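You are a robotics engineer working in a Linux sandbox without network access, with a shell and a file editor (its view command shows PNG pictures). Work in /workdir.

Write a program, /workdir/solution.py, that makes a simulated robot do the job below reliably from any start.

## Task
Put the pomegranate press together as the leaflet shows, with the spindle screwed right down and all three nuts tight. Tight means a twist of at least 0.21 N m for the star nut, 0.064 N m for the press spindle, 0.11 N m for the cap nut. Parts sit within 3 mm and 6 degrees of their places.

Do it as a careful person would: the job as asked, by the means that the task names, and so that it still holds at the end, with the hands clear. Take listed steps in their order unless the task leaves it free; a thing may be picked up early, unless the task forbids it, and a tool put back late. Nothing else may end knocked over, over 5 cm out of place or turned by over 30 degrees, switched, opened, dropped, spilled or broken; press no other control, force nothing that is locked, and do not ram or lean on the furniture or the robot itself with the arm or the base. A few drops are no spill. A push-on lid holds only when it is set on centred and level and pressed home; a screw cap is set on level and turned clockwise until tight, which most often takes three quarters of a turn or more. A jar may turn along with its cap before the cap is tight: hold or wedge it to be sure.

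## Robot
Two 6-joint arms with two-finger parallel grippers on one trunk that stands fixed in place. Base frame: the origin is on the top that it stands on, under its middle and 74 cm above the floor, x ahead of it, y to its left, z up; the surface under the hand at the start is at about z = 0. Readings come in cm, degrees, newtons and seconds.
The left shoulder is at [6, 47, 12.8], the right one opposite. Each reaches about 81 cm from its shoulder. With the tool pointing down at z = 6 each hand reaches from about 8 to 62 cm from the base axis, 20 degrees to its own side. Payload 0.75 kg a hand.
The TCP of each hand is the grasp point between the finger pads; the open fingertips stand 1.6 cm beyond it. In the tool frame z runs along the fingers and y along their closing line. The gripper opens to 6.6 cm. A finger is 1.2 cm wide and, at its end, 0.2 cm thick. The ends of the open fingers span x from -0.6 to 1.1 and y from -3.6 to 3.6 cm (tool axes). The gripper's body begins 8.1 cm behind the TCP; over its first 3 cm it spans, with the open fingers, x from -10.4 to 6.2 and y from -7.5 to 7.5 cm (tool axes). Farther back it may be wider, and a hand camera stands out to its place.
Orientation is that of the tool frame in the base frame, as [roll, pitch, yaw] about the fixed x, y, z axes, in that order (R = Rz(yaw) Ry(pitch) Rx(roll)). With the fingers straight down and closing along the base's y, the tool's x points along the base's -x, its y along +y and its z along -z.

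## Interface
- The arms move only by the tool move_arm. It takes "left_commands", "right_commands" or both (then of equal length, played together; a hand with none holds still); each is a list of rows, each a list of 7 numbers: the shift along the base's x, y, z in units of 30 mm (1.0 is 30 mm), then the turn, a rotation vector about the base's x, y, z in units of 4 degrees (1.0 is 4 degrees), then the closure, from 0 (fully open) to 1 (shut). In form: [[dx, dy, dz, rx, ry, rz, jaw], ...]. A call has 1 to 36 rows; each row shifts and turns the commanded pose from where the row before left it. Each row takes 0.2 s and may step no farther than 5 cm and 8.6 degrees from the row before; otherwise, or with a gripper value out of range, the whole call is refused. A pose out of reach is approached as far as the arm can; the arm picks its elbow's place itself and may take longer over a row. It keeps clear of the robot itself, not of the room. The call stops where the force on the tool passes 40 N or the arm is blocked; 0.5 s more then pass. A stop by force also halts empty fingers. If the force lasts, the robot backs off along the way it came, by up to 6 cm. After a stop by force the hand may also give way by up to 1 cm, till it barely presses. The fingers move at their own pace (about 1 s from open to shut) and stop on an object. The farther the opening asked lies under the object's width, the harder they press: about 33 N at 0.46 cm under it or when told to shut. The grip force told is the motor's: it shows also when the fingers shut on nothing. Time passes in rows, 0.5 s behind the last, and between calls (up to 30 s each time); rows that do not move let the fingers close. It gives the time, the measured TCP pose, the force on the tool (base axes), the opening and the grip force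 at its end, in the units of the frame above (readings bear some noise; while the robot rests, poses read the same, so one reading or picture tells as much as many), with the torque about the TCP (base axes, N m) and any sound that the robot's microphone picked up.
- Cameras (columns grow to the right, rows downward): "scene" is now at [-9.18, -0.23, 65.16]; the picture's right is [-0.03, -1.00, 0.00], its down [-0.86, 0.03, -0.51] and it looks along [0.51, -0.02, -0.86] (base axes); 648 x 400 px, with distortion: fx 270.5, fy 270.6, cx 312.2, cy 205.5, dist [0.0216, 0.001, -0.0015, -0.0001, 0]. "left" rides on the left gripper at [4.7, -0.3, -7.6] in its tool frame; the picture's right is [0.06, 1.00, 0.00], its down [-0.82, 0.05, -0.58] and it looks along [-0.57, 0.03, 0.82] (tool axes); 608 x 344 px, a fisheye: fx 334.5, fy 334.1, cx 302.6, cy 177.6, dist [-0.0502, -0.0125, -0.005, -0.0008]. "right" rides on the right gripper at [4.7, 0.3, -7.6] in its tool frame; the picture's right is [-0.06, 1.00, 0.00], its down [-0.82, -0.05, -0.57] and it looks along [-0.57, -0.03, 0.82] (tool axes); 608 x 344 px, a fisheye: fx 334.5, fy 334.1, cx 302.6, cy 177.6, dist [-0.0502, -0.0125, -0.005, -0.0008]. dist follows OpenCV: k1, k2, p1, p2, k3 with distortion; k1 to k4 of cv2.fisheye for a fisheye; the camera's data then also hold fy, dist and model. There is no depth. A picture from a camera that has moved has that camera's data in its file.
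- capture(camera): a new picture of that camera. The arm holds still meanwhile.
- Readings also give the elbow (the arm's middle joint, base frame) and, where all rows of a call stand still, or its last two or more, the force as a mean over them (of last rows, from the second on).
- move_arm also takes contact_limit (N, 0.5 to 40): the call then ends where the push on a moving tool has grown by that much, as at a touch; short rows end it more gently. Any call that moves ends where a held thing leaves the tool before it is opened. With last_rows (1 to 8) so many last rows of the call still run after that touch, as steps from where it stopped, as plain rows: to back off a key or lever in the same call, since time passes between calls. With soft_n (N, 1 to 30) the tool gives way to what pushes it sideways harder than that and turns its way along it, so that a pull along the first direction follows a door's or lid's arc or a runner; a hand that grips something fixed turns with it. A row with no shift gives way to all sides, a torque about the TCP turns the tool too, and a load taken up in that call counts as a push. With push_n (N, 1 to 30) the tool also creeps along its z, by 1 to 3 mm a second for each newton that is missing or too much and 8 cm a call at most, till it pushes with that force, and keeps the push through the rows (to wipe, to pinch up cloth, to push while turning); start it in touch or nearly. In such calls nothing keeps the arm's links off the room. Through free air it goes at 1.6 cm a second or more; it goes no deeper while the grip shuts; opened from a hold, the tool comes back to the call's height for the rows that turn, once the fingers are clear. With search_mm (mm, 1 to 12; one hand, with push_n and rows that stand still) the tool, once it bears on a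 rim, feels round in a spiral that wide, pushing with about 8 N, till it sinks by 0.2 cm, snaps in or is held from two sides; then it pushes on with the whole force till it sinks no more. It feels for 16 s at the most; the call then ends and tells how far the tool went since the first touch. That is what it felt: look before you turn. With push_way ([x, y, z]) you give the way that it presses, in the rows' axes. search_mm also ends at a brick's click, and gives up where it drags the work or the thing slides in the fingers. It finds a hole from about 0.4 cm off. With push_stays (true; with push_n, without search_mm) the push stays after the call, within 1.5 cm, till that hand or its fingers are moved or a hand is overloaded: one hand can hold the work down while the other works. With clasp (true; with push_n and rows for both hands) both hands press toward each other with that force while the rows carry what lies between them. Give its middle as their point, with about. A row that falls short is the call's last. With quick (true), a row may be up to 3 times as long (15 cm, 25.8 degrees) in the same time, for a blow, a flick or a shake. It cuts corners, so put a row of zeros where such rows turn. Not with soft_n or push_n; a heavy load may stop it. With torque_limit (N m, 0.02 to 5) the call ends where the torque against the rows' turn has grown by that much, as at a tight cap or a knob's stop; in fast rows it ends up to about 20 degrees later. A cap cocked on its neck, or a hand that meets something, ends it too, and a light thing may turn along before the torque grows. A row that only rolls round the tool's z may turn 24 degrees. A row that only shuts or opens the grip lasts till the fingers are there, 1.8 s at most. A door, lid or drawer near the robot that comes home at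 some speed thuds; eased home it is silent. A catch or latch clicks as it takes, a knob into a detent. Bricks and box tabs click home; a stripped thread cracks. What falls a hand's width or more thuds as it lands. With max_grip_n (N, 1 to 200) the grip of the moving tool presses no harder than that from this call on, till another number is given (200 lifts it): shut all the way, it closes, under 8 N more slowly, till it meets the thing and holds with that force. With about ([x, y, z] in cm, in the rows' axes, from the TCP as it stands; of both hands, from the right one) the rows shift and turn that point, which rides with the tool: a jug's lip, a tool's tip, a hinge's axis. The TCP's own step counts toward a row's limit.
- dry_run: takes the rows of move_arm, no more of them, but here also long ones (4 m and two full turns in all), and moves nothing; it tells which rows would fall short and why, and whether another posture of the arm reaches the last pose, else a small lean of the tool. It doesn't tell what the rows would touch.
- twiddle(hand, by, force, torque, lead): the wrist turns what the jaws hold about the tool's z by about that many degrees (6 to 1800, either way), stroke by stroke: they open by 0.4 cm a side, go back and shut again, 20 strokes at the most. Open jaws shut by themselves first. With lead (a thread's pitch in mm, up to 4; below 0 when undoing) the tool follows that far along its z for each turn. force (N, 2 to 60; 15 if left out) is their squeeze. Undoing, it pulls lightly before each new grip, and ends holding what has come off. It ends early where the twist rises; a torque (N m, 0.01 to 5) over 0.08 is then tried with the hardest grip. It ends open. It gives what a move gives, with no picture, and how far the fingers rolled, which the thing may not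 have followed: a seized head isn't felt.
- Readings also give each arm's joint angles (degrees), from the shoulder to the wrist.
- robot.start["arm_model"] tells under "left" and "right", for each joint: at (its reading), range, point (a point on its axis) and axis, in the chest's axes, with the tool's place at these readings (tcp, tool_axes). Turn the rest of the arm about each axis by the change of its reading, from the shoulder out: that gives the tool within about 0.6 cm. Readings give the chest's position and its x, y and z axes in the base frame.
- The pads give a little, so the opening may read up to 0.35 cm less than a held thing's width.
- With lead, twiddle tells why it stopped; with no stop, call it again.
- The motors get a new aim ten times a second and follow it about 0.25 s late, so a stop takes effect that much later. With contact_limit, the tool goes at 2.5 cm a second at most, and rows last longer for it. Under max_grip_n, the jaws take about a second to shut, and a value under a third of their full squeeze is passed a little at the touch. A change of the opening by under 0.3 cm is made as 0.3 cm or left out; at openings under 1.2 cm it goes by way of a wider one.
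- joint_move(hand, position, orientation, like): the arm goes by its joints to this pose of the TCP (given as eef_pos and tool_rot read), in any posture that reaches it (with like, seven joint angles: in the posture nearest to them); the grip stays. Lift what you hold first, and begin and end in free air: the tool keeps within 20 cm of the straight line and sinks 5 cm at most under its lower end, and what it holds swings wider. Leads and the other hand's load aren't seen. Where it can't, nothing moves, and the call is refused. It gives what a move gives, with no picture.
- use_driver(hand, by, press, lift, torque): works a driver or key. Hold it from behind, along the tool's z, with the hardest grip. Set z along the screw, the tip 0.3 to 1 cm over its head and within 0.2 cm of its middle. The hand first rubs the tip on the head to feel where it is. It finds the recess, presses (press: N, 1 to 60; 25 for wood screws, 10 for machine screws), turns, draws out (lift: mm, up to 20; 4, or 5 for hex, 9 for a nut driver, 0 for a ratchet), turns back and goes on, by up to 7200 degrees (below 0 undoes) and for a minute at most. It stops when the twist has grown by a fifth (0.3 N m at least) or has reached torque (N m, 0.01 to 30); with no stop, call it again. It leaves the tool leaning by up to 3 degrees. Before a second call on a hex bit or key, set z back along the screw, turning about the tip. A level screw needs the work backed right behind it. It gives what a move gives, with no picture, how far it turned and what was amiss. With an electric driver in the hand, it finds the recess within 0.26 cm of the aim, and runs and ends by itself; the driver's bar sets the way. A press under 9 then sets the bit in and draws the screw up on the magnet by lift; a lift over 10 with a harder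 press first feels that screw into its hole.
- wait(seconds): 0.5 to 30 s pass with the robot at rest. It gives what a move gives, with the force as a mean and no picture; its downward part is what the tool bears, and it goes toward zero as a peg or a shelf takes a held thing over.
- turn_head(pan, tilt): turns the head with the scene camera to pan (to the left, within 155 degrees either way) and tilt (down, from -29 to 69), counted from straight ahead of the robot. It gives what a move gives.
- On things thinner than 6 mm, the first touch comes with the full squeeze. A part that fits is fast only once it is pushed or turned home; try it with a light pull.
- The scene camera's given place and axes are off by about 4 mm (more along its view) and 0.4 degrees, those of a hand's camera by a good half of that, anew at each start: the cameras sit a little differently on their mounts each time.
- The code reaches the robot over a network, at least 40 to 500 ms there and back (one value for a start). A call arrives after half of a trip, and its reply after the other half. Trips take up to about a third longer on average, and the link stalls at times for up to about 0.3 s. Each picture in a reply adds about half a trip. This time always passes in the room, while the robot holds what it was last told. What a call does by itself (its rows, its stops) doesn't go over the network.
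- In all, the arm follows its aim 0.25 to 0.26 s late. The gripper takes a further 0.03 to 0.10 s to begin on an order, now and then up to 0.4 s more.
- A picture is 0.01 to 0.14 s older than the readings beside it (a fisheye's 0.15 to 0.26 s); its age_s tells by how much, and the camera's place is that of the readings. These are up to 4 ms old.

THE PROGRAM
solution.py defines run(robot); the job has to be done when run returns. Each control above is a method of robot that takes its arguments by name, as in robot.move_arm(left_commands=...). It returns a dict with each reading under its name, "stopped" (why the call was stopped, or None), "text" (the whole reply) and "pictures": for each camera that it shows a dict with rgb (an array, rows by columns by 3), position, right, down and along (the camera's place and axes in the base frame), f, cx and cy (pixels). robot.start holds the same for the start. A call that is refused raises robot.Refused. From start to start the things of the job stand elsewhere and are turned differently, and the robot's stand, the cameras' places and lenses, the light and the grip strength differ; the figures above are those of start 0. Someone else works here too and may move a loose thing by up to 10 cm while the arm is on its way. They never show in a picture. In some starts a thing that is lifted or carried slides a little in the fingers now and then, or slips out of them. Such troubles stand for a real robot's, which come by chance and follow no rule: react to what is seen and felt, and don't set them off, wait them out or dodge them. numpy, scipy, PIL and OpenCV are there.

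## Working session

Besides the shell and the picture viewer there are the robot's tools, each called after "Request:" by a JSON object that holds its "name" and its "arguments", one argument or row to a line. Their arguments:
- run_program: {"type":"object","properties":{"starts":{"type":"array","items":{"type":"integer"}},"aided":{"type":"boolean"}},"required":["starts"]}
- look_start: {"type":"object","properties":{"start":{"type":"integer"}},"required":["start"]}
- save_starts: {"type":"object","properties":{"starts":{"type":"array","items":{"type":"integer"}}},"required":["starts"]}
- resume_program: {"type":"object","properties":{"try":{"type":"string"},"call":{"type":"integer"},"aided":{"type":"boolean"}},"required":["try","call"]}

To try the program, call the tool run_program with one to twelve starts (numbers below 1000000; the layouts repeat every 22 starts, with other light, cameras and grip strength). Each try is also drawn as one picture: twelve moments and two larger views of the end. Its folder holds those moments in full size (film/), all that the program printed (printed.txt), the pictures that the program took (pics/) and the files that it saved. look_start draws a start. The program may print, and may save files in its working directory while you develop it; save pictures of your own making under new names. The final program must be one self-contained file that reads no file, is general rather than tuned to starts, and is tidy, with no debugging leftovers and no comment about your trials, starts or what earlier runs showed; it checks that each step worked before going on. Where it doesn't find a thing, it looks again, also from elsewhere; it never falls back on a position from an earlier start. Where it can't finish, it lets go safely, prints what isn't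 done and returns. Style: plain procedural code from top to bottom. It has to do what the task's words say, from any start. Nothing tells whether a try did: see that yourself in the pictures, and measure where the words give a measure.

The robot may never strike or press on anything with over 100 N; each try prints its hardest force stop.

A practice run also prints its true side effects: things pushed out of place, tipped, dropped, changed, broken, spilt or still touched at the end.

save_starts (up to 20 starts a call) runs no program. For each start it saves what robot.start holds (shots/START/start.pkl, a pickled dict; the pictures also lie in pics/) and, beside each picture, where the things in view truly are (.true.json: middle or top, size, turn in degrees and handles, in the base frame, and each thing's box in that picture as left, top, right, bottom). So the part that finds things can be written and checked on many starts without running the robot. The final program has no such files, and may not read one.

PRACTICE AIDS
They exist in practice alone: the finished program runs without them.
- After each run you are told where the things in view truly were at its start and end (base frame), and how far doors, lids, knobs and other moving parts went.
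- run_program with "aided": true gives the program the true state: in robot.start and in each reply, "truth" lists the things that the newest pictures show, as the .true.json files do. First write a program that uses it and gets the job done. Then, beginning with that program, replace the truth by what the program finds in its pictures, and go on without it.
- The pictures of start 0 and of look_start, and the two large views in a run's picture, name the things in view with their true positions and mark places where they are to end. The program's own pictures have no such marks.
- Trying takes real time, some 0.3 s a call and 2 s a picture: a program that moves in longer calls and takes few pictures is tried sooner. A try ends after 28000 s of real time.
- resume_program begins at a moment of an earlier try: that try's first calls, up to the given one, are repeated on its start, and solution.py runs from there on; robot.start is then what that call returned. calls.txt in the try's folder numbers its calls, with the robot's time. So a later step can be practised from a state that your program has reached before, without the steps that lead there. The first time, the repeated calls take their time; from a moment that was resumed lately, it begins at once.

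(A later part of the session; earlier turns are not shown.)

```bash
cd /workdir && cat src/d_fit.py && cat m1.py
```

```text
from b_solid import *
# ---------------------------------------------------------------- fitting shapes to pictures

GAMMA = 2.2
FOCUS_RANGE = 7.0


def frame(T, sigma=(0, 0, 0, 0, 0, 0), parent=None, shape=None):
    """A rigid frame on its parent. A fit may move it by about sigma (cm and degrees, in its own axes)."""
    return Record(T=T.copy(), prior=T.copy(), sigma=np.array(sigma, float), parent=parent, shape=shape,
                  covariance=None)


def world(f):
    return f.T if f.parent is None else world(f.parent) @ f.T


def chain(f):
    return [] if f is None else [f] + chain(f.parent)


def make_view(picture, camera):
    """A picture prepared for edge search, taken from the frame camera."""
    rgb = picture["rgb"].astype(np.float32)
    light = cv2.GaussianBlur((rgb + 6) ** GAMMA, (0, 0), 0.7)
    return Record(lens=lens_of(picture), rgb=rgb, light=light, camera=camera, mask=None, focus=None)


def pixels_of(view, points):
    return project(view.lens, apply(inv(world(view.camera)), points))


def unhidden(view, points, solids, slack=0.07):
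    eye = world(view.camera)[:3, 3]
    rays = points - eye
    free = np.ones(len(points), bool)
    limit = 1 - slack / norm(rays)
    for solid in solids:
        back = inv(world(solid))
        free &= first_hit(solid.shape, apply(back, eye), rays @ back[:3, :3].T) > limit
    return free


def visible_edges(view, body, solids):
    """The edges of a body that this view shows: own points, pixels and normals in the picture.

    Where the view has a focus, edges count the less the farther they are from it."""
    T = world(body)
    points, tangents = edges_seen_from(body.shape, apply(inv(T), world(view.camera)[:3, 3]))
    placed = apply(T, points)
    pixels = pixels_of(view, placed)
    along = pixels_of(view, placed + 0.01 * tangents @ T[:3, :3].T) - pixels
    scale = view.lens.f[0] / norm(placed - world(view.camera)[:3, 3])
    keep = in_picture(view.lens, pixels) & (norm(along) > 0.0015 * scale)
    if view.mask is not None:
        keep &= sample(view.mask, pixels) < 0.05
    if view.focus is not None:
        keep &= (np.arange(len(points)) * 0.618 % 1) * norm(placed - view.focus) ** 2 < FOCUS_RANGE ** 2
    index = np.flatnonzero(keep)
    index = index[unhidden(view, placed[index], solids)]
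    return Record(view=view, body=body, index=index, points=points[index], pixels=pixels[index],
                  normals=unit(along[index])[:, ::-1] * (1, -1))


def edge_profiles(edges, reach):
    """Strength of the change in colour across each edge, at half-pixel steps along its normal."""
    steps = np.arange(-reach - 1, reach + 1.01, 0.5)
    n = edges.normals[:, None, None]
    grid = (edges.pixels[:, None, None] + n * steps[:, None, None]
            + n[..., ::-1] * (1, -1) * np.array([-1.2, 0, 1.2])[:, None])
    light = sample(edges.view.light, grid).mean(2)
    level = cv2.GaussianBlur(light, (41, 1), 7)[:, 1:-2] if reach > 4 else light.mean(1, keepdims=True)
    strength = norm((light[:, 3:] - light[:, :-3]) * level ** (0.5 / GAMMA - 1)) * 3.3 / GAMMA
    if edges.view.mask is not None:
        strength *= sample(edges.view.mask, grid[:, 1:-2, 1]) < 0.3
    return steps[:-3] + 0.75, strength


def find_edges(edges, reach):
    """Keeps the three best places along each normal where the picture has an edge."""
    steps, s = edge_profiles(edges, reach)
    left, mid, right = s[:, :-2], s[:, 1:-1], s[:, 2:]
    peaks = np.where((mid > left) & (mid >= right), mid, 0)
    order = np.argsort(-peaks * np.exp(-0.5 * (steps[1:-1] / reach) ** 2), axis=1)[:, :3]
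    offset = steps[1:-1] + 0.25 * (right - left) / np.maximum(2 * mid - left - right, 1e-3)
    edges.offsets = np.take_along_axis(offset, order, 1)
    strength = np.take_along_axis(peaks, order, 1)
    edges.trust = np.clip((strength - 1.5) / (strength + 7.0), 0, 1)


def edge_errors(edges, tolerance):
    """Distance of each model edge from the picture's edges (pixels), its weight and its gradient."""
    placed = apply(world(edges.body), edges.points)
    probes = pixels_of(edges.view, placed + 0.01 * np.r_[np.zeros((1, 3)), np.eye(3)][:, None])
    across = ((probes - edges.pixels) * edges.normals).sum(-1)
    errors = across[0][:, None] - edges.offsets
    weights = edges.trust / (1 + (errors / tolerance) ** 2) ** 2
    best = weights.argmax(1)[:, None]
    return (placed, np.take_along_axis(errors, best, 1)[:, 0], np.take_along_axis(weights, best, 1)[:, 0],
            (across[1:] - across[0]).T / 0.01)


def edge_jacobian(edges, placed, gradient, free):
    J = np.zeros((len(placed), 6 * len(free)))
    for k, f in enumerate(free):
        sign = any(f is g for g in chain(edges.body)) - any(f is g for g in chain(edges.view.camera))
        if sign:
            T = world(f)
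            J[:, 6 * k:6 * k + 3] = sign * gradient @ T[:3, :3]
            J[:, 6 * k + 3:6 * k + 6] = sign * np.radians(np.cross(placed - T[:3, 3], gradient) @ T[:3, :3])
    return J


def fit(sights, reaches=(8, 4, 2.5, 2)):
    """Moves the free frames until the bodies' edges lie on the pictures' edges.

    sights is a list of (view, bodies to match, other solids that may hide them).
    """
    free = []
    for view, bodies, _ in sights:
        for f in chain(view.camera) + [g for body in bodies for g in chain(body)]:
            if f.sigma.any() and not any(f is g for g in free):
                free.append(f)
    sigma = np.maximum(np.concatenate([f.sigma for f in free]), 1e-5)
    for reach in reaches:
        found = [visible_edges(view, body, bodies + others) for view, bodies, others in sights for body in bodies]
        found = [edges for edges in found if len(edges.index)]
        for edges in found:
            find_edges(edges, reach)
        for tolerance in reach * np.array([0.7, 0.5, 0.4]):
            H = np.diag(sigma ** -2.0)
            pull = H @ np.concatenate([as_six(inv(f.prior) @ f.T) for f in free])
            for edges in found:
                placed, errors, weights, gradient = edge_errors(edges, tolerance)
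                J = edge_jacobian(edges, placed, gradient, free)
                weighted = J.T * weights / tolerance ** 2
                H += weighted @ J
                pull += weighted @ errors
            for f, step in zip(free, np.linalg.solve(H, -pull).reshape(-1, 6)):
                f.T = f.T @ from_six(step)
    covariance = np.linalg.inv(H)
    for k, f in enumerate(free):
        f.covariance = covariance[6 * k:6 * k + 6, 6 * k:6 * k + 6]


def agreement(view, bodies, solids):
    """How well the bodies' visible edges lie on edges of the picture, from 0 to 1."""
    weights = [np.zeros(3)]
    for body in bodies:
        edges = visible_edges(view, body, bodies + solids)
        if len(edges.index):
            find_edges(edges, 2)
            weights.append(edge_errors(edges, 1.5)[2])
    return float(np.concatenate(weights).mean())
KINDS='cup catcher disc basket plunger tube bar washer star spindle grip cap'.split()
def held2(job,arm,view,radius,w1=.8):
    hold=arm.load.parent; start=hold.T; m=agreement(view,[arm.load],[]); found=[(m,m,start,0)]
    for sig,swing,w in [([.1,.05,.1,.5,.4,2],0,w1),([.2,.1,.2,1.5,3,3],0,.85*w1)]+[([.2,.1,.2,1.5,3,3],s,.7*w1) for s in (-7,7,-15,15,-25,25)]:
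        if swing and max(f[1] for f in found[:3])>GOOD_MATCH: break
        hold.prior=hold.T=start@nod(swing); hold.sigma=np.array(sig)
        m=search(view,hold,[arm.load],[],radius); found.append((m*w,m,hold.T,len(found)))
    _,m,hold.T,k=best_of(found); hold.sigma=np.zeros(6); return m,k
def base2(job,arm,view,radius,sig,turns,fr,big=.12,small=.05):
    global FOCUS_RANGE; FOCUS_RANGE=fr
    base=job.things['base']; th=arm.load
    parts=[frame(t.T,[big if t.kind in ('catcher','basket','plunger','disc','cup') else small]*2+[.05,0,0,.5*is_keyed(t)],base,t.shape) for t in with_parts(job,base)[1:]]
    base.prior=base.T=flat(*base.T[:2,3],0,yaw_of(base.T)); base.sigma=np.array(sig); view.focus=apply(base.T,(*th.seat[:2],th.spec.entry))
    m=search(view,base,[base]+parts,[arm.load],radius,turns); base.sigma=np.zeros(6); view.focus=None; return m
def mk(s1,s2,fr,w1=.8,**k):
    def f(j0,v0,job,v):
        a0=j0.arms['right']; held2(j0,a0,v0,.7,.95); base2(j0,a0,v0,.8,s1,(-6,-3,0,3,6),fr,**k)
        arm=job.arms['right']; arm.load.parent.T=a0.load.parent.T; job.things['base'].T=j0.things['base'].T
        h,n=held2(job,arm,v,.25,w1); b=base2(job,arm,v,.25,s2,(0,),fr,**k)
        return h,b,n
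    return f
S1,S2=[.8,.8,.12,.25,.25,3],[.25,.25,.12,.25,.25,.5]
MODES=[mk(S1,S2,50),mk(S1,S2,7),mk(S1,S2,5),mk(S1,S2,7,.6)]
```

```bash
cd /workdir && cat src/k_put.py
```

```text
from j_take import *
# ---------------------------------------------------------------- putting parts on

GOOD_MATCH, POOR_MATCH = 0.3, 0.15


def measure_held(job, arm, view, radius):
    """Fits the held part to a picture. Where it fits badly, it may have swung between the pads."""
    hold, found = arm.load.parent, []
    start, hold.sigma = hold.T, np.array([0.2, 0.1, 0.2, 1.5, 3, 3])
    for swing in (0, -7, 7, -15, 15, -25, 25):
        hold.prior = hold.T = start @ nod(swing)
        match = search(view, hold, [arm.load], [], radius, (-4, 0, 4) if is_keyed(arm.load) else (0,))
        found.append((match * (0.75 if swing else 1), match, hold.T))
        if found[0][0] > GOOD_MATCH:
            break
    _, match, hold.T = best_of(found)
    hold.sigma = np.zeros(6)
    return match


def measure_base(job, arm, view, radius):
    """Fits the base, with the parts on it, to a picture. Where it fits badly, it may have been pushed aside."""
    base, found = job.things["base"], []
    start = flat(*base.T[:2, 3], 0, yaw_of(base.T))
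    for reach, turns, weight in ((radius, (0,), 1), (3.0, range(-18, 19, 3), 0.85)):
        base.prior = base.T = start
        base.sigma = np.array([reach, reach, 0.12, 0.25, 0.25, 2 * reach])
        match = search(view, base, with_parts(job, base), [arm.load] if arm.load else [], reach, turns)
        found.append((match * weight, match, base.T))
        if match > GOOD_MATCH:
            break
    _, match, base.T = best_of(found)
    base.sigma = np.zeros(6)
    return match


def turn_on_seat(thing):
    turn = yaw_of(inv(thing.holder.T) @ world(thing))
    return round(turn / thing.spec.turn) * thing.spec.turn if is_keyed(thing) else turn


def lined_up(arm):
    """The tool's pose that has the held part on its seat, with the least turn from how it is now."""
    thing = arm.load
    return thing.holder.T @ flat(*thing.seat, turn_on_seat(thing)) @ inv(in_hand(arm))


def height_over(arm, T):
    """How far the held part is above the place that it has with the tool at T."""
    return -miss(arm, T, in_hand(arm)[:3, 3])[2]


def wiggle(job, arm, start, end, radius, twist=0.0):
    """Goes from one pose to another close by while the wrist swings the held part round in a rosette."""
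    point, t = in_hand(arm)[:3, 3], np.linspace(0, 1, 32)
    swing = radius * np.sin(np.pi * t) ** 0.7
    offsets = np.c_[swing * np.cos(7.5 * np.pi * t), swing * np.sin(7.5 * np.pi * t), twist * np.sin(4 * np.pi * t)]
    J = np.array([-miss(arm, hand_pose(arm), point, arm.q + 0.1 * np.eye(6)[j])[[0, 1, 5]] for j in (3, 4, 5)]).T / 0.1
    path = arm.q + np.linspace(fine_step(arm, start, point), fine_step(arm, end, point), 32)
    path[:, 3:] += np.clip(np.linalg.solve(J, offsets.T).T, -20, 20)
    follow(job, arm, list(path), free=False)


def lower(job, arm, T, height, first_radius=0.0):
    """Takes the held part down to a height over its place, feeling round where it catches. False if it stays caught."""
    for radius in (first_radius, 0.22, 0.35, 0.55):
        if radius:
            twist = 7 * radius * (arm.load.kind in ("pan", "bar", "grip"))
            wiggle(job, arm, raised(T, height_over(arm, T) - 0.05), raised(T, height), radius, twist)
        else:
            slide(job, arm, raised(T, height), 0.4, free=False)
        print('   down', round(height, 2), radius, round(height_over(arm, T), 2), miss(arm, T, in_hand(arm)[:3, 3])[:2], job.reply[arm.side + '_force'])  #DBG
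        if height_over(arm, T) < max(height, -0.05) + 0.45:
            return True
    return False


def carry_over(job, arm, wrist=None):
    """Brings the held part over its seat, if asked with the wrist's roll near some angle."""
    thing = arm.load
    choices = [(score - (0 if wrist is None else abs(motor_angles(arm, T)[5] - wrist) / 60), T)
               for score, T in seat_choices(job, arm, thing, inv(in_hand(arm))) if score > -0.2]
    room = surroundings(job, arm)
    for _, T in sorted(choices, key=lambda choice: -choice[0])[:6]:
        if plan(arm, room, raised(T, thing.depth + HOVER), 0.9):
            return travel(job, arm, raised(T, thing.depth + HOVER))
    raise Trouble(f"the {thing.name} can't be brought to its place")


def look_past_load(job, arm, view):
    """A picture from a little aside, where the held part hides less of the base."""
    base, here, room = job.things["base"], hand_pose(arm), surroundings(job, arm)
    choices = []
    for shift in lattice((-9, 9), (-9, 9), (0, 0), 3):
        if ease(arm, room, [shifted(here, shift)]) > 0.5:
            shown = visible_edges(view, frame(shifted(base.T, -shift), shape=base.shape), [arm.load])
            choices.append((len(shown.index) - 5 * norm(shift), shifted(here, shift)))
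    if choices:
        slide(job, arm, best_of(choices)[1])
    return hand_view(job, arm)


def line_up(job, arm):
    """Brings the held part just over its guide. Gives the tool's pose with the part on its seat."""
    thing = arm.load
    hides_base = thing.kind == "pan"
    view = hand_view(job, arm)
    held = measure_held(job, arm, view, 0.7)
    base = measure_base(job, arm, look_past_load(job, arm, view) if hides_base else view, 0.8)
    print('  line up', round(held, 2), round(base, 2), as_six(thing.parent.T))  #DBG
    if held < 0.12 or base < 0.2:
        raise Trouble(f"the {thing.name} or its place is not seen as it should be")
    if hides_base or norm(miss(arm, lined_up(arm))[:2]) > 1:
        slide(job, arm, raised(lined_up(arm), thing.depth + HOVER))
    slide(job, arm, raised(lined_up(arm), thing.depth + 0.6), 0.5)
    view = hand_view(job, arm)
    thing.held_match = measure_held(job, arm, view, 0.25)
    if not hides_base:
        measure_base(job, arm, view, 0.25)
    debug_truth(job, arm)  #DBG
    T = lined_up(arm)
    settle(job, arm, raised(T, thing.depth + 0.3), in_hand(arm)[:3, 3])
    return T


def stages(thing, down_to):
    """Heights over the seat by which the part is lowered, each with the swing that eases it past an edge there."""
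    last, steps = down_to - 0.3, [(thing.depth - 0.7, 0.13)]
    if thing.spec.entry == ROD_TOP:
        steps += [(THREAD_END + 0.3 - thing.seat[2], 0), (THREAD_END - 0.6 - thing.seat[2], 0.16)]
    steps += [(height, 0) for height in np.arange(steps[-1][0] - 1.6, last + 0.5, -1.6)]
    steps = [step for step in steps if step[0] > last + 0.05]
    return steps + [(last, 0 if steps else 0.13)]


def stays_level(job, arm):
    """A part with two holes tips between the pads if one of them has missed its rod."""
    before = in_hand(arm)
    match = measure_held(job, arm, hand_view(job, arm), 0.3)
    print('   level', round(match, 2), round(arm.load.held_match, 2), as_six(inv(before) @ in_hand(arm)))  #DBG
    return match > 0.55 * arm.load.held_match and tilt_of(inv(before) @ in_hand(arm)) < 4


def enter(job, arm, down_to):
    """Threads the held part onto its guide and lowers it to this height over its seat. Gives the seated pose."""
    thing = arm.load
    first, *others = stages(thing, down_to)
    for _ in range(3):
        T = line_up(job, arm)
        entered = lower(job, arm, T, *first) and (not is_keyed(thing) or stays_level(job, arm))
        if entered and all(lower(job, arm, T, *stage) for stage in others):
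            return T
        rise(job, arm, thing.depth + HOVER - height_over(arm, T))
    raise Trouble(f"the {thing.name} does not go into its place")


def centre_on_seat(job, arm, T):
    """Sets a part that has play on its seat down in the middle of that play."""
    point = in_hand(arm)[:3, 3]
    settle(job, arm, raised(T, min(height_over(arm, T), 0.3) + 0.25), point, 0.04)
    follow(job, arm, [arm.q + fine_step(arm, raised(T, -0.15), point)], free=False)
    print('   centred', miss(arm, T, point), job.reply[arm.side + '_force'])  #DBG


def twist_of(job, arm):
    """The torque against turning clockwise."""
    return -float(np.dot(job.reply[arm.side + "_ft_torque"], hand_pose(arm)[:3, 2]))


def find_square(job, arm):
    """Lowers the grip onto the spindle's square and turns it there till it drops over it."""
    T = enter(job, arm, 1.5)
    slide(job, arm, raised(T, 0.6), 0.4, free=False)
    top = max(height_over(arm, T), 1.15)
    for _ in range(27):
        if height_over(arm, T) < top - 0.3 or twist_of(job, arm) > 0.16:
            break
        before, T = T, T @ in_hand(arm) @ spin(-7) @ inv(in_hand(arm))
        wiggle(job, arm, raised(before, top - 0.6), raised(T, top - 0.7), 0.11)
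        print('   keying', round(top, 2), round(height_over(arm, T), 2), round(miss(arm, T)[5], 1), round(twist_of(job, arm), 2))  #DBG
    if not lower(job, arm, lined_up(arm) @ spin(-1), -0.3):
        raise Trouble("the grip does not go over the square")


def put_on(job, arm):
    """Puts the held part on the base and lets go of it."""
    thing = arm.load
    if thing.kind == "grip":
        carry_over(job, arm, wrist=-60)
        find_square(job, arm)
    else:
        carry_over(job, arm)
        T = enter(job, arm, thing.spec.slack)
        if thing.kind in ("cup", "catcher", "disc", "basket", "plunger"):
            centre_on_seat(job, arm, T)
    relax(job, arm)
    thing.T, thing.parent, arm.load = raised(flat(*thing.seat, turn_on_seat(thing)), thing.spec.slack), thing.holder, None
    set_gap(job, arm, thing.spec.opening - 0.6)
    rise(job, arm, 3)


def measure_seated(job, arm, thing):
    """Fits the base and a part on it to a new picture. Gives the part's match and its pose on the base."""
    view, found = hand_view(job, arm), []
    thing.parent = None
    if measure_base(job, arm, view, 0.4) > POOR_MATCH:
        for height in (0, 0.6, 1.2):
            body = frame(raised(flat(*thing.seat, yaw_of(thing.T)), height), parent=thing.holder, shape=thing.shape)
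            body.name = thing.name  #DBG
            body.sigma = np.array([0.1, 0.1, 0.4, 1, 1, 0 if thing.kind in ROUND else 10])
            others = [other for other in with_parts(job, thing.holder) if other is not thing]
            match = search(view, body, [body], others, 0.4, ANY_TURN.get(thing.kind, (0,)))
            found.append((match * (1 if height <= thing.spec.slack else 0.8), body.T))
    thing.parent = thing.holder
    print('  seated', *[f'{m:.2f}@{T[2, 3] - thing.seat[2]:.2f}' for m, T in found], best_of(found + [(0, thing.T)])[1][:2, 3] - thing.seat[:2], truly(job, thing))  #DBG
    return best_of(found + [(0, thing.T)])


def check_seated(job, arm, thing):
    """Makes sure, if need be from several sides, that the part is on its seat. If it is not, it counts as loose again."""
    looks, turn = [], yaw_of(thing.T)
    for side in (None, 0, 70, -70):
        if side is not None:
            middle = middle_of(thing.shape, world(thing))
            bring_camera(job, arm, middle, 18, tool_pose(middle, bearing(middle - SHOULDER[arm.side]) + side))
        match, T = measure_seated(job, arm, thing)
        height = T[2, 3] - thing.seat[2]
        in_place = -0.6 < height < thing.spec.slack + 0.55 and tilt_of(T) < 4
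        in_place &= norm(T[:2, 3] - thing.seat[:2]) < 0.45 and not (is_keyed(thing) and abs(wrap(yaw_of(T) - turn)) > 5)
        looks.append((match, T))
        if in_place and match > (0.18 if side is None else POOR_MATCH):
            thing.T = flat(*thing.seat, turn if is_keyed(thing) else yaw_of(T))
            thing.T = raised(thing.T, max(height, 0) * (thing.kind in THREADS))
            return
    match, T = best_of(looks)
    thing.T, thing.parent, thing.seen = thing.holder.T @ T, None, match > 0.22
    thing.measured = thing.seen
    raise Trouble(f"the {thing.name} is not on its seat")


# ---------------------------------------------------------------- screwing

STROKE = 150.0
THREADS = {"star": Record(tight=0.21, height=1.85), "spindle": Record(tight=0.064, height=5.8),
           "cap": Record(tight=0.11, height=2.0)}


def upright_over(arm, thing, xy):
    """The tool's pose for turning a screwed part whose axis is at xy on the base."""
    point = (*xy, thing.seat[2] + THREADS[thing.kind].height)
    poses = [thing.holder.T @ tool_pose(point, azimuth) for azimuth in (90, -90)]
    poses = [(-abs(q[5]), T) for T in poses for q in [motor_angles(arm, T)] if within_limits(q)]
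    if not poses:
        raise Trouble(f"the {thing.name} is out of reach")
    return best_of(poses)[1]


def straddle(job, arm, thing):
    """Puts the open fingers round a screwed part, with the wrist's axis on the part's."""
    set_gap(job, arm, thing.spec.width + 1.5)
    approach(job, arm, raised(upright_over(arm, thing, thing.seat[:2]), 3.5))
    if not arm.aim_known:
        regain_aim(job, arm)
    for height in (1.0, 0.0):
        match, T = measure_seated(job, arm, thing)
        trusted = match > 0.2 and norm(T[:2, 3] - thing.seat[:2]) < 0.35
        goal = raised(upright_over(arm, thing, T[:2, 3] if trusted else thing.seat[:2]), height)
        slide(job, arm, goal, 0.5)
        settle(job, arm, goal, (0, 0, 0.7), 0.05 + 0.1 * height)
    relax(job, arm)


def run_down(job, arm, thing):
    """Turns the part in long strokes till it meets its seat. The light grip slips there before the base can turn."""
    spec = thing.spec
    for _ in range(11):
        roll(job, arm, -STROKE - arm.q[5])
        close_on(job, arm, thing, spec, 15 / spec.width)
        free = roll(job, arm, STROKE - arm.q[5], torque_limit=0.06)
        print('   stroke', round(arm.q[5]), arm.gap, round(twist_of(job, arm), 2), job.reply[arm.side + '_force'], job.reply[arm.side + '_finger_force'])  #DBG
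        set_gap(job, arm, spec.width + 1.1)
        if not free:
            break


def tighten(job, arm, thing, wanted):
    """Turns on in small steps with a hard grip, bearing down so that the base stays put. Gives the twist reached."""
    close_on(job, arm, thing, thing.spec, 200)
    follow(job, arm, [motor_angles(arm, raised(hand_pose(arm), -0.5))], free=False)
    twists, reached = [0.0, 0.0], 0.0
    for step in range(16):
        roll(job, arm, 3)
        twists.append(twist_of(job, arm))
        reached = max(reached, np.mean(twists[-3:]))
        if reached >= wanted or (step > 8 and reached < 0.08):
            break
    print('   tighten', round(reached, 2), np.array(twists[2:]), arm.gap, job.reply[arm.side + '_force'], job.reply[arm.side + '_finger_force'])  #DBG
    relax(job, arm)
    set_gap(job, arm, thing.spec.width + 1.5)
    return reached


def screw_down(job, arm, thing):
    """Screws a part that rests on its thread right down. The twist aimed at allows for the wrist's own friction."""
    tight, twist, snug = THREADS[thing.kind].tight, 0.0, False
    for _ in range(10):
        straddle(job, arm, thing)
        if snug:
            twist = tighten(job, arm, thing, tight + 0.1)
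        else:
            run_down(job, arm, thing)
        rise(job, arm, 3.5)
        snug = not snug or twist > 0.1
        if twist > tight + 0.075:
            thing.T = flat(*thing.seat, yaw_of(thing.T))
            measure_seated(job, arm, thing)  #DBG
            return
    raise Trouble(f"the {thing.name} does not get tight")
```

```bash
cd /workdir && cat src/g_move.py src/h_look.py
```

```text
from f_room import *
# ---------------------------------------------------------------- moving the arms

FULL_GAP = 6.6
JOINT_PLAY = np.array([0.1, 1.0, 0.4, 0.13, 0.18, 0.16])
BEARS_WEIGHT = np.array([0, 1, 1, 0, 0, 0])
MISS_WEIGHTS = np.array([1, 1, 0.3, 0.02, 0.02, 0.1])


class Trouble(Exception):
    """A step did not work; the job goes on by trying it afresh."""


def new_arm(start, side):
    T = read_pose(start, side)
    told = inv(T) @ camera_pose(start["pictures"][side])
    return Record(side=side, q=inverse(side, T), aim=T, aim_known=False, jaw=0.0, gap=start[side + "_finger_gap"],
                  errors=np.zeros(12), told_mount=told, mount=told, calibrated=False, sag=np.array([0, 0.8, 0.3, 0, 0, 0]),
                  play=JOINT_PLAY.copy(), load=None, load_gap=0.0, hand=frame(T))


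def command(job, name, **arguments):
    """Calls the robot and takes over its readings."""
    try:
        job.reply = getattr(job.robot, name)(**arguments)
    except job.robot.Refused as refusal:
        raise Trouble(f"{name} was refused: {refusal}")
    for side, arm in job.arms.items():
        q = inverse(side, read_pose(job.reply, side))
        arm.q = arm.q if q is None else q
        arm.gap = job.reply[side + "_finger_gap"]
        arm.hand.T = hand_pose(arm)
    for arm in job.arms.values():
        if arm.load is not None and (arm.gap < 0.5 * arm.load_gap or "left the tool" in (job.reply["stopped"] or "")):
            thing, arm.load = arm.load, None
            thing.T, thing.parent, thing.seen = flat(*world(thing)[:2, 3]), None, False
            lose_aim(arm)
            raise Trouble(f"{thing.name} slipped out of the fingers")
    return job.reply


def lose_aim(arm):
    """The robot has chosen its commanded pose itself; it lies near the pose that was reached."""
    arm.aim, arm.aim_known = forward(arm.side, arm.q - np.maximum(arm.sag - arm.play, 0) * BEARS_WEIGHT), False


def regain_aim(job, arm):
    """Gives the arm a known commanded pose again. Only in free air."""
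    aim = forward(arm.side, np.clip(arm.q - arm.sag * BEARS_WEIGHT, JOINT_LOW, JOINT_HIGH))
    angles = Rotation.from_matrix(aim[:3, :3]).as_euler("xyz", degrees=True)
    try:
        command(job, "joint_move", hand=arm.side, position=aim[:3, 3].tolist(), orientation=angles.tolist(),
                like=job.reply[arm.side + "_joint angles"])
    except Trouble:
        return
    arm.aim, arm.aim_known, arm.sag = aim, True, arm.sag * BEARS_WEIGHT


def play(job, arm, rows, **options):
    """False if the robot stopped or fell short."""
    for k in range(0, len(rows), 36):
        reply = command(job, "move_arm", **{arm.side + "_commands": rows[k:k + 36]}, **options)
        if reply["stopped"] or "short" in reply["text"]:
            lose_aim(arm)
            return False
    return True


def send(job, arm, poses, **options):
    """Plays these commanded poses."""
    rows = []
    for T in poses:
        shift, turn = (T - arm.aim)[:3, 3], rotvec(T @ inv(arm.aim))
        parts = int(max(norm(shift) / 4.8, norm(turn) / 8.3)) + 1
        rows += [[*map(float, np.r_[shift / 3, turn / 4] / parts), float(arm.jaw)]] * parts
        arm.aim = T
    return play(job, arm, rows, **options)


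def roll(job, arm, degrees, rate=23.0, **options):
    """Turns the tool about its own axis, by so many degrees a row at the most. Above zero screws in."""
    count = int(abs(degrees) / (rate if arm.aim_known else min(rate, 8.3))) + 1
    row = [0.0, 0.0, 0.0, *map(float, arm.aim[:3, 2] * degrees / count / 4), float(arm.jaw)]
    arm.aim = arm.aim @ spin(degrees)
    return play(job, arm, [row] * count, **options)


def follow(job, arm, path, free=True, **options):
    """Drives through the motor angles, aiming beyond them by what each joint's friction holds back."""
    ways = [np.zeros(6)]
    for step in np.diff([arm.q] + path, axis=0):
        ways.append(np.clip(ways[-1] + step / 0.04, -1, 1))
    aims = [q - arm.sag + way * arm.play for q, way in zip([arm.q] + path, [ways[1], *ways[1:]])]
    aims += [aims[-1]] * 2 + [path[-1] - arm.sag] * free
    done = send(job, arm, [forward(arm.side, q) for q in aims], **options)
    if done and free:
        surprise = (arm.q - path[-1]) * (np.abs(ways[-1]) == 1)
        arm.sag += surprise * np.maximum(0.6 * BEARS_WEIGHT, 0.1 if arm.aim_known else 0.5)
        arm.play = np.clip(arm.play - surprise * ways[-1] * (0.05 + 0.15 * BEARS_WEIGHT), 0.4 * JOINT_PLAY, 2.5 * JOINT_PLAY)
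    return done


def relax(job, arm):
    """Aims at the middle of the joints' play, so that the arm neither presses nor creeps."""
    send(job, arm, [forward(arm.side, arm.q - arm.sag)])


def miss(arm, goal, point=(0, 0, 0), q=None):
    now = true_pose(arm, arm.q if q is None else q)
    return np.r_[apply(goal, point) - apply(now, point), rotvec(goal @ inv(now))]


def fine_step(arm, goal, point):
    """The turns of the shoulder and the wrist that bring a point of the tool to its place nearby.

    The friction of the waist and the elbow would throw the point sideways, so they rest."""
    fine, step = [1, 3, 4, 5], np.zeros(6)
    for _ in range(2):
        error = miss(arm, goal, point, arm.q + step)
        J = np.array([error - miss(arm, goal, point, arm.q + step + np.eye(6)[j] * 0.1) for j in fine]) / 0.1
        step[fine] += np.linalg.lstsq(J.T * MISS_WEIGHTS[:, None], error * MISS_WEIGHTS, rcond=0.02)[0]
    return step


def settle(job, arm, goal, point=(0, 0, 0), tolerance=0.05):
    """Brings a point of the tool to its place."""
    for attempt in range(7):
        error = miss(arm, goal, point)
        if norm(error * MISS_WEIGHTS) < tolerance * max(1, 0.35 * attempt):
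            return True
        if norm(error[:2]) > 0.3 or abs(error[2]) > 0.6 or norm(error[3:5]) > 0.8:
            q = motor_angles(arm, goal)
        else:
            step = fine_step(arm, goal, point)
            q = arm.q + np.clip(step, -1, 1) * (np.abs(step) > (0, 0.1, 0, 0.05, 0.05, 0.15))
        if q is None or not follow(job, arm, [q]):
            break
    return False


def slide(job, arm, goal, step=1.0, **options):
    """A straight move of the tool."""
    path = line_path(arm, hand_pose(arm), goal, step)
    if path is None:
        raise Trouble("a straight move is out of reach")
    return follow(job, arm, path, **options)


def travel(job, arm, goal, ignore=()):
    """A move through free air, round whatever is in the way."""
    for _ in range(3):
        room = surroundings(job, arm, ignore)
        drifted = not arm.aim_known or norm(arm.sag * (1 - BEARS_WEIGHT)) > 0.3
        if drifted and clearance(room, hand_pose(arm)) > 2.0:
            regain_aim(job, arm)
        margins = (1.8, 0.9) if arm.calibrated else (3.5, 2.5)
        path = plan(arm, room, goal, margins[0]) or plan(arm, room, goal, margins[1])
        if path is None:
            break
        if follow(job, arm, path):
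            return
    raise Trouble("no free way to a pose")


def approach(job, arm, goal, ignore=()):
    """A straight move where that is free, else one round what is in the way."""
    room, path = surroundings(job, arm, ignore), line_path(arm, hand_pose(arm), goal)
    if path is not None and all(clearance(room, true_pose(arm, q)) > 0.4 for q in path):
        follow(job, arm, path)
    else:
        travel(job, arm, goal, ignore)


def rise(job, arm, height):
    """Lifts the tool straight up, as far as it reaches."""
    goal = raised(hand_pose(arm), height)
    while line_path(arm, hand_pose(arm), goal) is None and miss(arm, goal)[2] > 0.5:
        goal = raised(goal, -0.3)
    for _ in range(3):
        slide(job, arm, goal, 0.6)
        if miss(arm, goal)[2] < 0.4:
            break


def park(job, arm):
    sign = np.sign(SHOULDER[arm.side][1])
    goal = tool_pose((27, 54 * sign, 27), 18 * sign)
    if norm(miss(arm, goal)[:3]) > 3:
        travel(job, arm, goal)


def set_gap(job, arm, gap, force=200):
    arm.jaw = float(np.clip(1 - gap / FULL_GAP, 0, 1))
    for _ in range(4):
        before = arm.gap
        send(job, arm, [arm.aim] * 2, max_grip_n=force)
        if abs(arm.gap - gap) < 0.12 or abs(arm.gap - before) < 0.03:
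            break
from g_move import *
from scipy.optimize import least_squares
# ---------------------------------------------------------------- measuring with the hand cameras

FINGER_OUTLINE = np.array([(-3.3, 0.88, -7.2), (-0.1, 0, 1.66), (0.9, 0, 1.7), (0.85, 0.25, 1.62), (1.76, 2.15, -2.85),
                           (2.54, 2.0, -4.29), (2.54, 2.6, -4.29), (3.2, 3.0, -5.6), (2.0, 5.0, -8.1), (0, 3, -9.5)])


def finger_shape(sign):
    shape = new_shape()
    for a, b, count in (((1.0, -0.009, 1.699), (-0.133, -0.02, 1.686), 6), ((-0.133, -0.02, 1.686), (-2.572, 0.661, -5), 24),
                        ((0.881, 0.323, 1.5), (1.682, 2.027, -2.5), 20), ((2.559, 1.6, -4.332), (2.559, 2.2, -4.332), 4)):
        add_line(shape, np.multiply(a, (1, sign, 1)), np.multiply(b, (1, sign, 1)), count)
    return shape


def finger_mask(lens, mount, gap):
    mask = np.zeros(lens.size[::-1], np.uint8)
    outline = np.linspace(FINGER_OUTLINE, np.roll(FINGER_OUTLINE, -1, 0), 8, endpoint=False, axis=1).reshape(-1, 3)
    for sign in (-1, 1):
        pixels = project(lens, apply(inv(mount), (outline + (0, gap / 2, 0)) * (1, sign, 1)))
        cv2.fillPoly(mask, [np.round(pixels * 8).astype(np.int32)], 1, shift=3)
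    return cv2.dilate(mask, np.ones((5, 5), np.uint8)).astype(np.float32)


def hand_view(job, arm):
    picture = job.robot.capture(camera=arm.side)["pictures"][arm.side]
    q = inverse(arm.side, camera_pose(picture) @ inv(arm.told_mount))
    arm.q = arm.q if q is None else q
    arm.hand.T = hand_pose(arm)
    view = make_view(picture, frame(arm.hand.T @ arm.mount))
    view.mask = finger_mask(view.lens, arm.mount, arm.gap)
    return view


def looking_at(arm, point, distance, azimuth, lean=0.0, bank=0.0):
    """The tool pose that shows the point between the fingers."""
    T = tool_pose((0, 0, 0), azimuth, lean) @ pose(R=rot((bank, 0, 0)))
    return shifted(T, point - apply(T @ arm.mount, (0, 0, distance)))


def bring_camera(job, arm, point, distance, like):
    """Travels to a free pose, turned much like the given one, from which the hand's camera shows the point."""
    room, across = surroundings(job, arm), unit(np.cross(point - SHOULDER[arm.side], UP))
    changes = itertools.product((0, -30, 30, -70, 70, -120, 120, 180), (0, 12, -12, 25, -25, 40), (0, 3, 7, 12))
    for turn, lean, farther in sorted(changes, key=lambda change: np.abs(change) @ (0.1, 0.25, 0.7)):
        T = pose(R=rot(across * lean)) @ spin(turn) @ like
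        T = shifted(T, point - apply(T @ arm.mount, (0, -1.5, distance + farther)))
        if within_limits(motor_angles(arm, T), 2) and tilt_of(T @ arm.mount) > 115 and clearance(room, T, 2) > 2 and plan(arm, room, T):
            return travel(job, arm, T)
    raise Trouble("the camera can't be brought over a place")


def calibrate_mount(job, arm):
    """Finds where the camera really sits from the edges of the fingers at several openings."""
    camera = frame(arm.told_mount, (0.17, 0.17, 0.3, 0.17, 0.17, 0.17))
    sights = []
    for gap in (3.0, 4.8, FULL_GAP):
        set_gap(job, arm, gap)
        relax(job, arm)
        view = make_view(job.robot.capture(camera=arm.side)["pictures"][arm.side], camera)
        sights.append((view, [frame(pose((0, sign * arm.gap / 2, 0)), shape=finger_shape(sign)) for sign in (-1, 1)], []))
    fit(sights, (25, 14, 8, 4, 2))
    arm.mount = camera.T


def shift_scores(view, edges, reach):
    """For each shift of the edges in the picture, how well they then lie on edges that run the same way."""
    if not hasattr(view, "slopes"):
        clear = 1 if view.mask is None else 1 - view.mask[..., None]
        soft = 10 * view.light ** (0.5 / GAMMA)
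        view.slopes = [cv2.Sobel(soft, -1, dx, 1 - dx) / 8 * clear for dx in (1, 0)]
    gx, gy = (cv2.copyMakeBorder(g, *[reach] * 4, cv2.BORDER_CONSTANT) for g in view.slopes)
    some = slice(None, None, len(edges.index) // 130 + 1)
    scores = []
    for (x, y), (a, b) in zip(np.round(edges.pixels[some]).astype(int), edges.normals[some]):
        X, Y = (g[y:y + 2 * reach + 1, x:x + 2 * reach + 1] for g in (gx, gy))
        strength = np.maximum(norm(X * a + Y * b) - norm(X * b - Y * a), 0)
        scores.append(strength / (strength + 6))
    return cv2.GaussianBlur(np.mean(scores, 0), (0, 0), 1.2)


def search(view, body, bodies, solids, radius, turns=(0,)):
    """Moves the frame that carries the bodies to where their edges match best, and refines it. Gives the match."""
    start, camera = body.T, world(view.camera)
    guesses = []
    for turn in turns:
        body.T = start @ spin(turn)
        found = [visible_edges(view, other, bodies + solids) for other in bodies]
        edges = Record(**{key: np.concatenate([getattr(e, key) for e in found]) for key in ("index", "pixels", "normals")})
        if len(edges.index) < 10:
            continue
        middle = np.vstack([apply(world(e.body), e.points) for e in found]).mean(0)
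        reach = int(min(radius * view.lens.f[0] / norm(middle - camera[:3, 3]), 60)) + 2
        scores = shift_scores(view, edges, reach)
        rows, columns = np.nonzero(scores == cv2.dilate(scores, np.ones((5, 5))))
        for k in np.argsort(-scores[rows, columns])[:3]:
            ray = camera[:3, :3] @ pixel_rays(view.lens, pixels_of(view, middle) + (columns[k] - reach, rows[k] - reach))[0]
            sight = middle - camera[:3, 3]
            shift = ray * (sight[2] / ray[2] if unit(sight)[2] < -0.5 else norm(sight)) - sight
            above = np.eye(4) if body.parent is None else world(body.parent)
            guesses.append((scores[rows[k], columns[k]], inv(above) @ shifted(world(body), shift)))
    guesses.sort(key=lambda guess: -guess[0])
    best = 0.0, start, None
    for score, T in guesses[:4]:
        if score > 0.7 * guesses[0][0]:
            body.T = T
            fit([(view, bodies, solids)], (6, 3, 2))
            best = max(best, (agreement(view, bodies, solids), body.T, body.covariance), key=lambda found: found[0])
    _, body.T, body.covariance = best
    return best[0]


def solve_errors(arm, mark, sightings):
    """Joint offsets and gains, and the mark's place, that explain all sightings of it. Gives each one's misfit."""
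    first = mark.T

    def misfits(x):
        arm.errors, mark.T = x[:12], first @ flat(x[12], x[13], 0, x[14])
        return np.array([weight @ as_six(inv(true_pose(arm, q) @ seen) @ mark.T) for q, seen, weight in sightings])

    spread = np.r_[0.7, 0.7, 0.7, 2, 2.5, 4, np.full(6, 0.8), 1, 1, 3]
    x = least_squares(lambda x: np.r_[misfits(x).ravel(), x / spread], np.zeros(15), loss="soft_l1", f_scale=1.5).x
    return norm(misfits(x))


def calibrate_arm(job, arm, mark, count):
    """Looks at a thing from well spread postures to learn how the tool's true pose differs from the read one."""
    set_gap(job, arm, FULL_GAP)
    room = surroundings(job, arm)
    large = mark.kind == "base"
    centre = apply(mark.T, (0, -2, 4) if large else (0, 0, 1))
    toward = bearing(centre - SHOULDER[arm.side])
    poses = [looking_at(arm, centre, distance, toward + azimuth, lean, bank) for distance in ((26, 32) if large else (21, 26))
             for azimuth in range(-120, 121, 30) for lean in (-10, 10, 30, 45) for bank in (-12, 12)]
    poses = [(motor_angles(arm, T), T) for T in poses]
    poses = [(q, T) for q, T in poses if within_limits(q, 4) and abs(q[3]) < 50 and clearance(room, T, 3) > 4]
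    sightings, visited = [], [arm.q]
    for _ in range(2 * count):
        if not poses or len(sightings) >= count:
            break
        spread = [min(norm((q - v) * (2, 2, 1, 2, 1, 0.5)) for v in visited) for q, _ in poses]
        q, T = poses.pop(int(np.argmax(spread)))
        try:
            travel(job, arm, T)
        except Trouble:
            continue
        visited.append(q)
        view = hand_view(job, arm)
        mark.T = flat(*mark.T[:2, 3], 0, yaw_of(mark.T))
        seen = frame(mark.T, (2, 2, 1, 3, 3, 6), shape=mark.shape)
        carried = [frame(thing.T, parent=seen, shape=thing.shape) for thing in job.things.values() if thing.parent is mark]
        first = len(sightings) < 2
        if search(view, seen, [seen] + carried, [], 4.5 if first else 2, range(-12, 13, 4) if first else (-2, 2)) > 0.3:
            doubt = 2 * seen.covariance + np.diag(np.square([0.1, 0.1, 0.1, 0.25, 0.25, 0.35]))
            sightings.append((arm.q, inv(arm.hand.T) @ seen.T, np.linalg.cholesky(np.linalg.inv(doubt)).T))
            misfits = solve_errors(arm, mark, sightings)
    if len(sightings) < 3 or np.median(misfits) > 5:
        raise Trouble(f"the {mark.kind} was not seen well enough to calibrate the {arm.side} arm")
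    arm.calibrated = True
    print('  calibrated', arm.side, misfits, arm.errors)  #DBG
```

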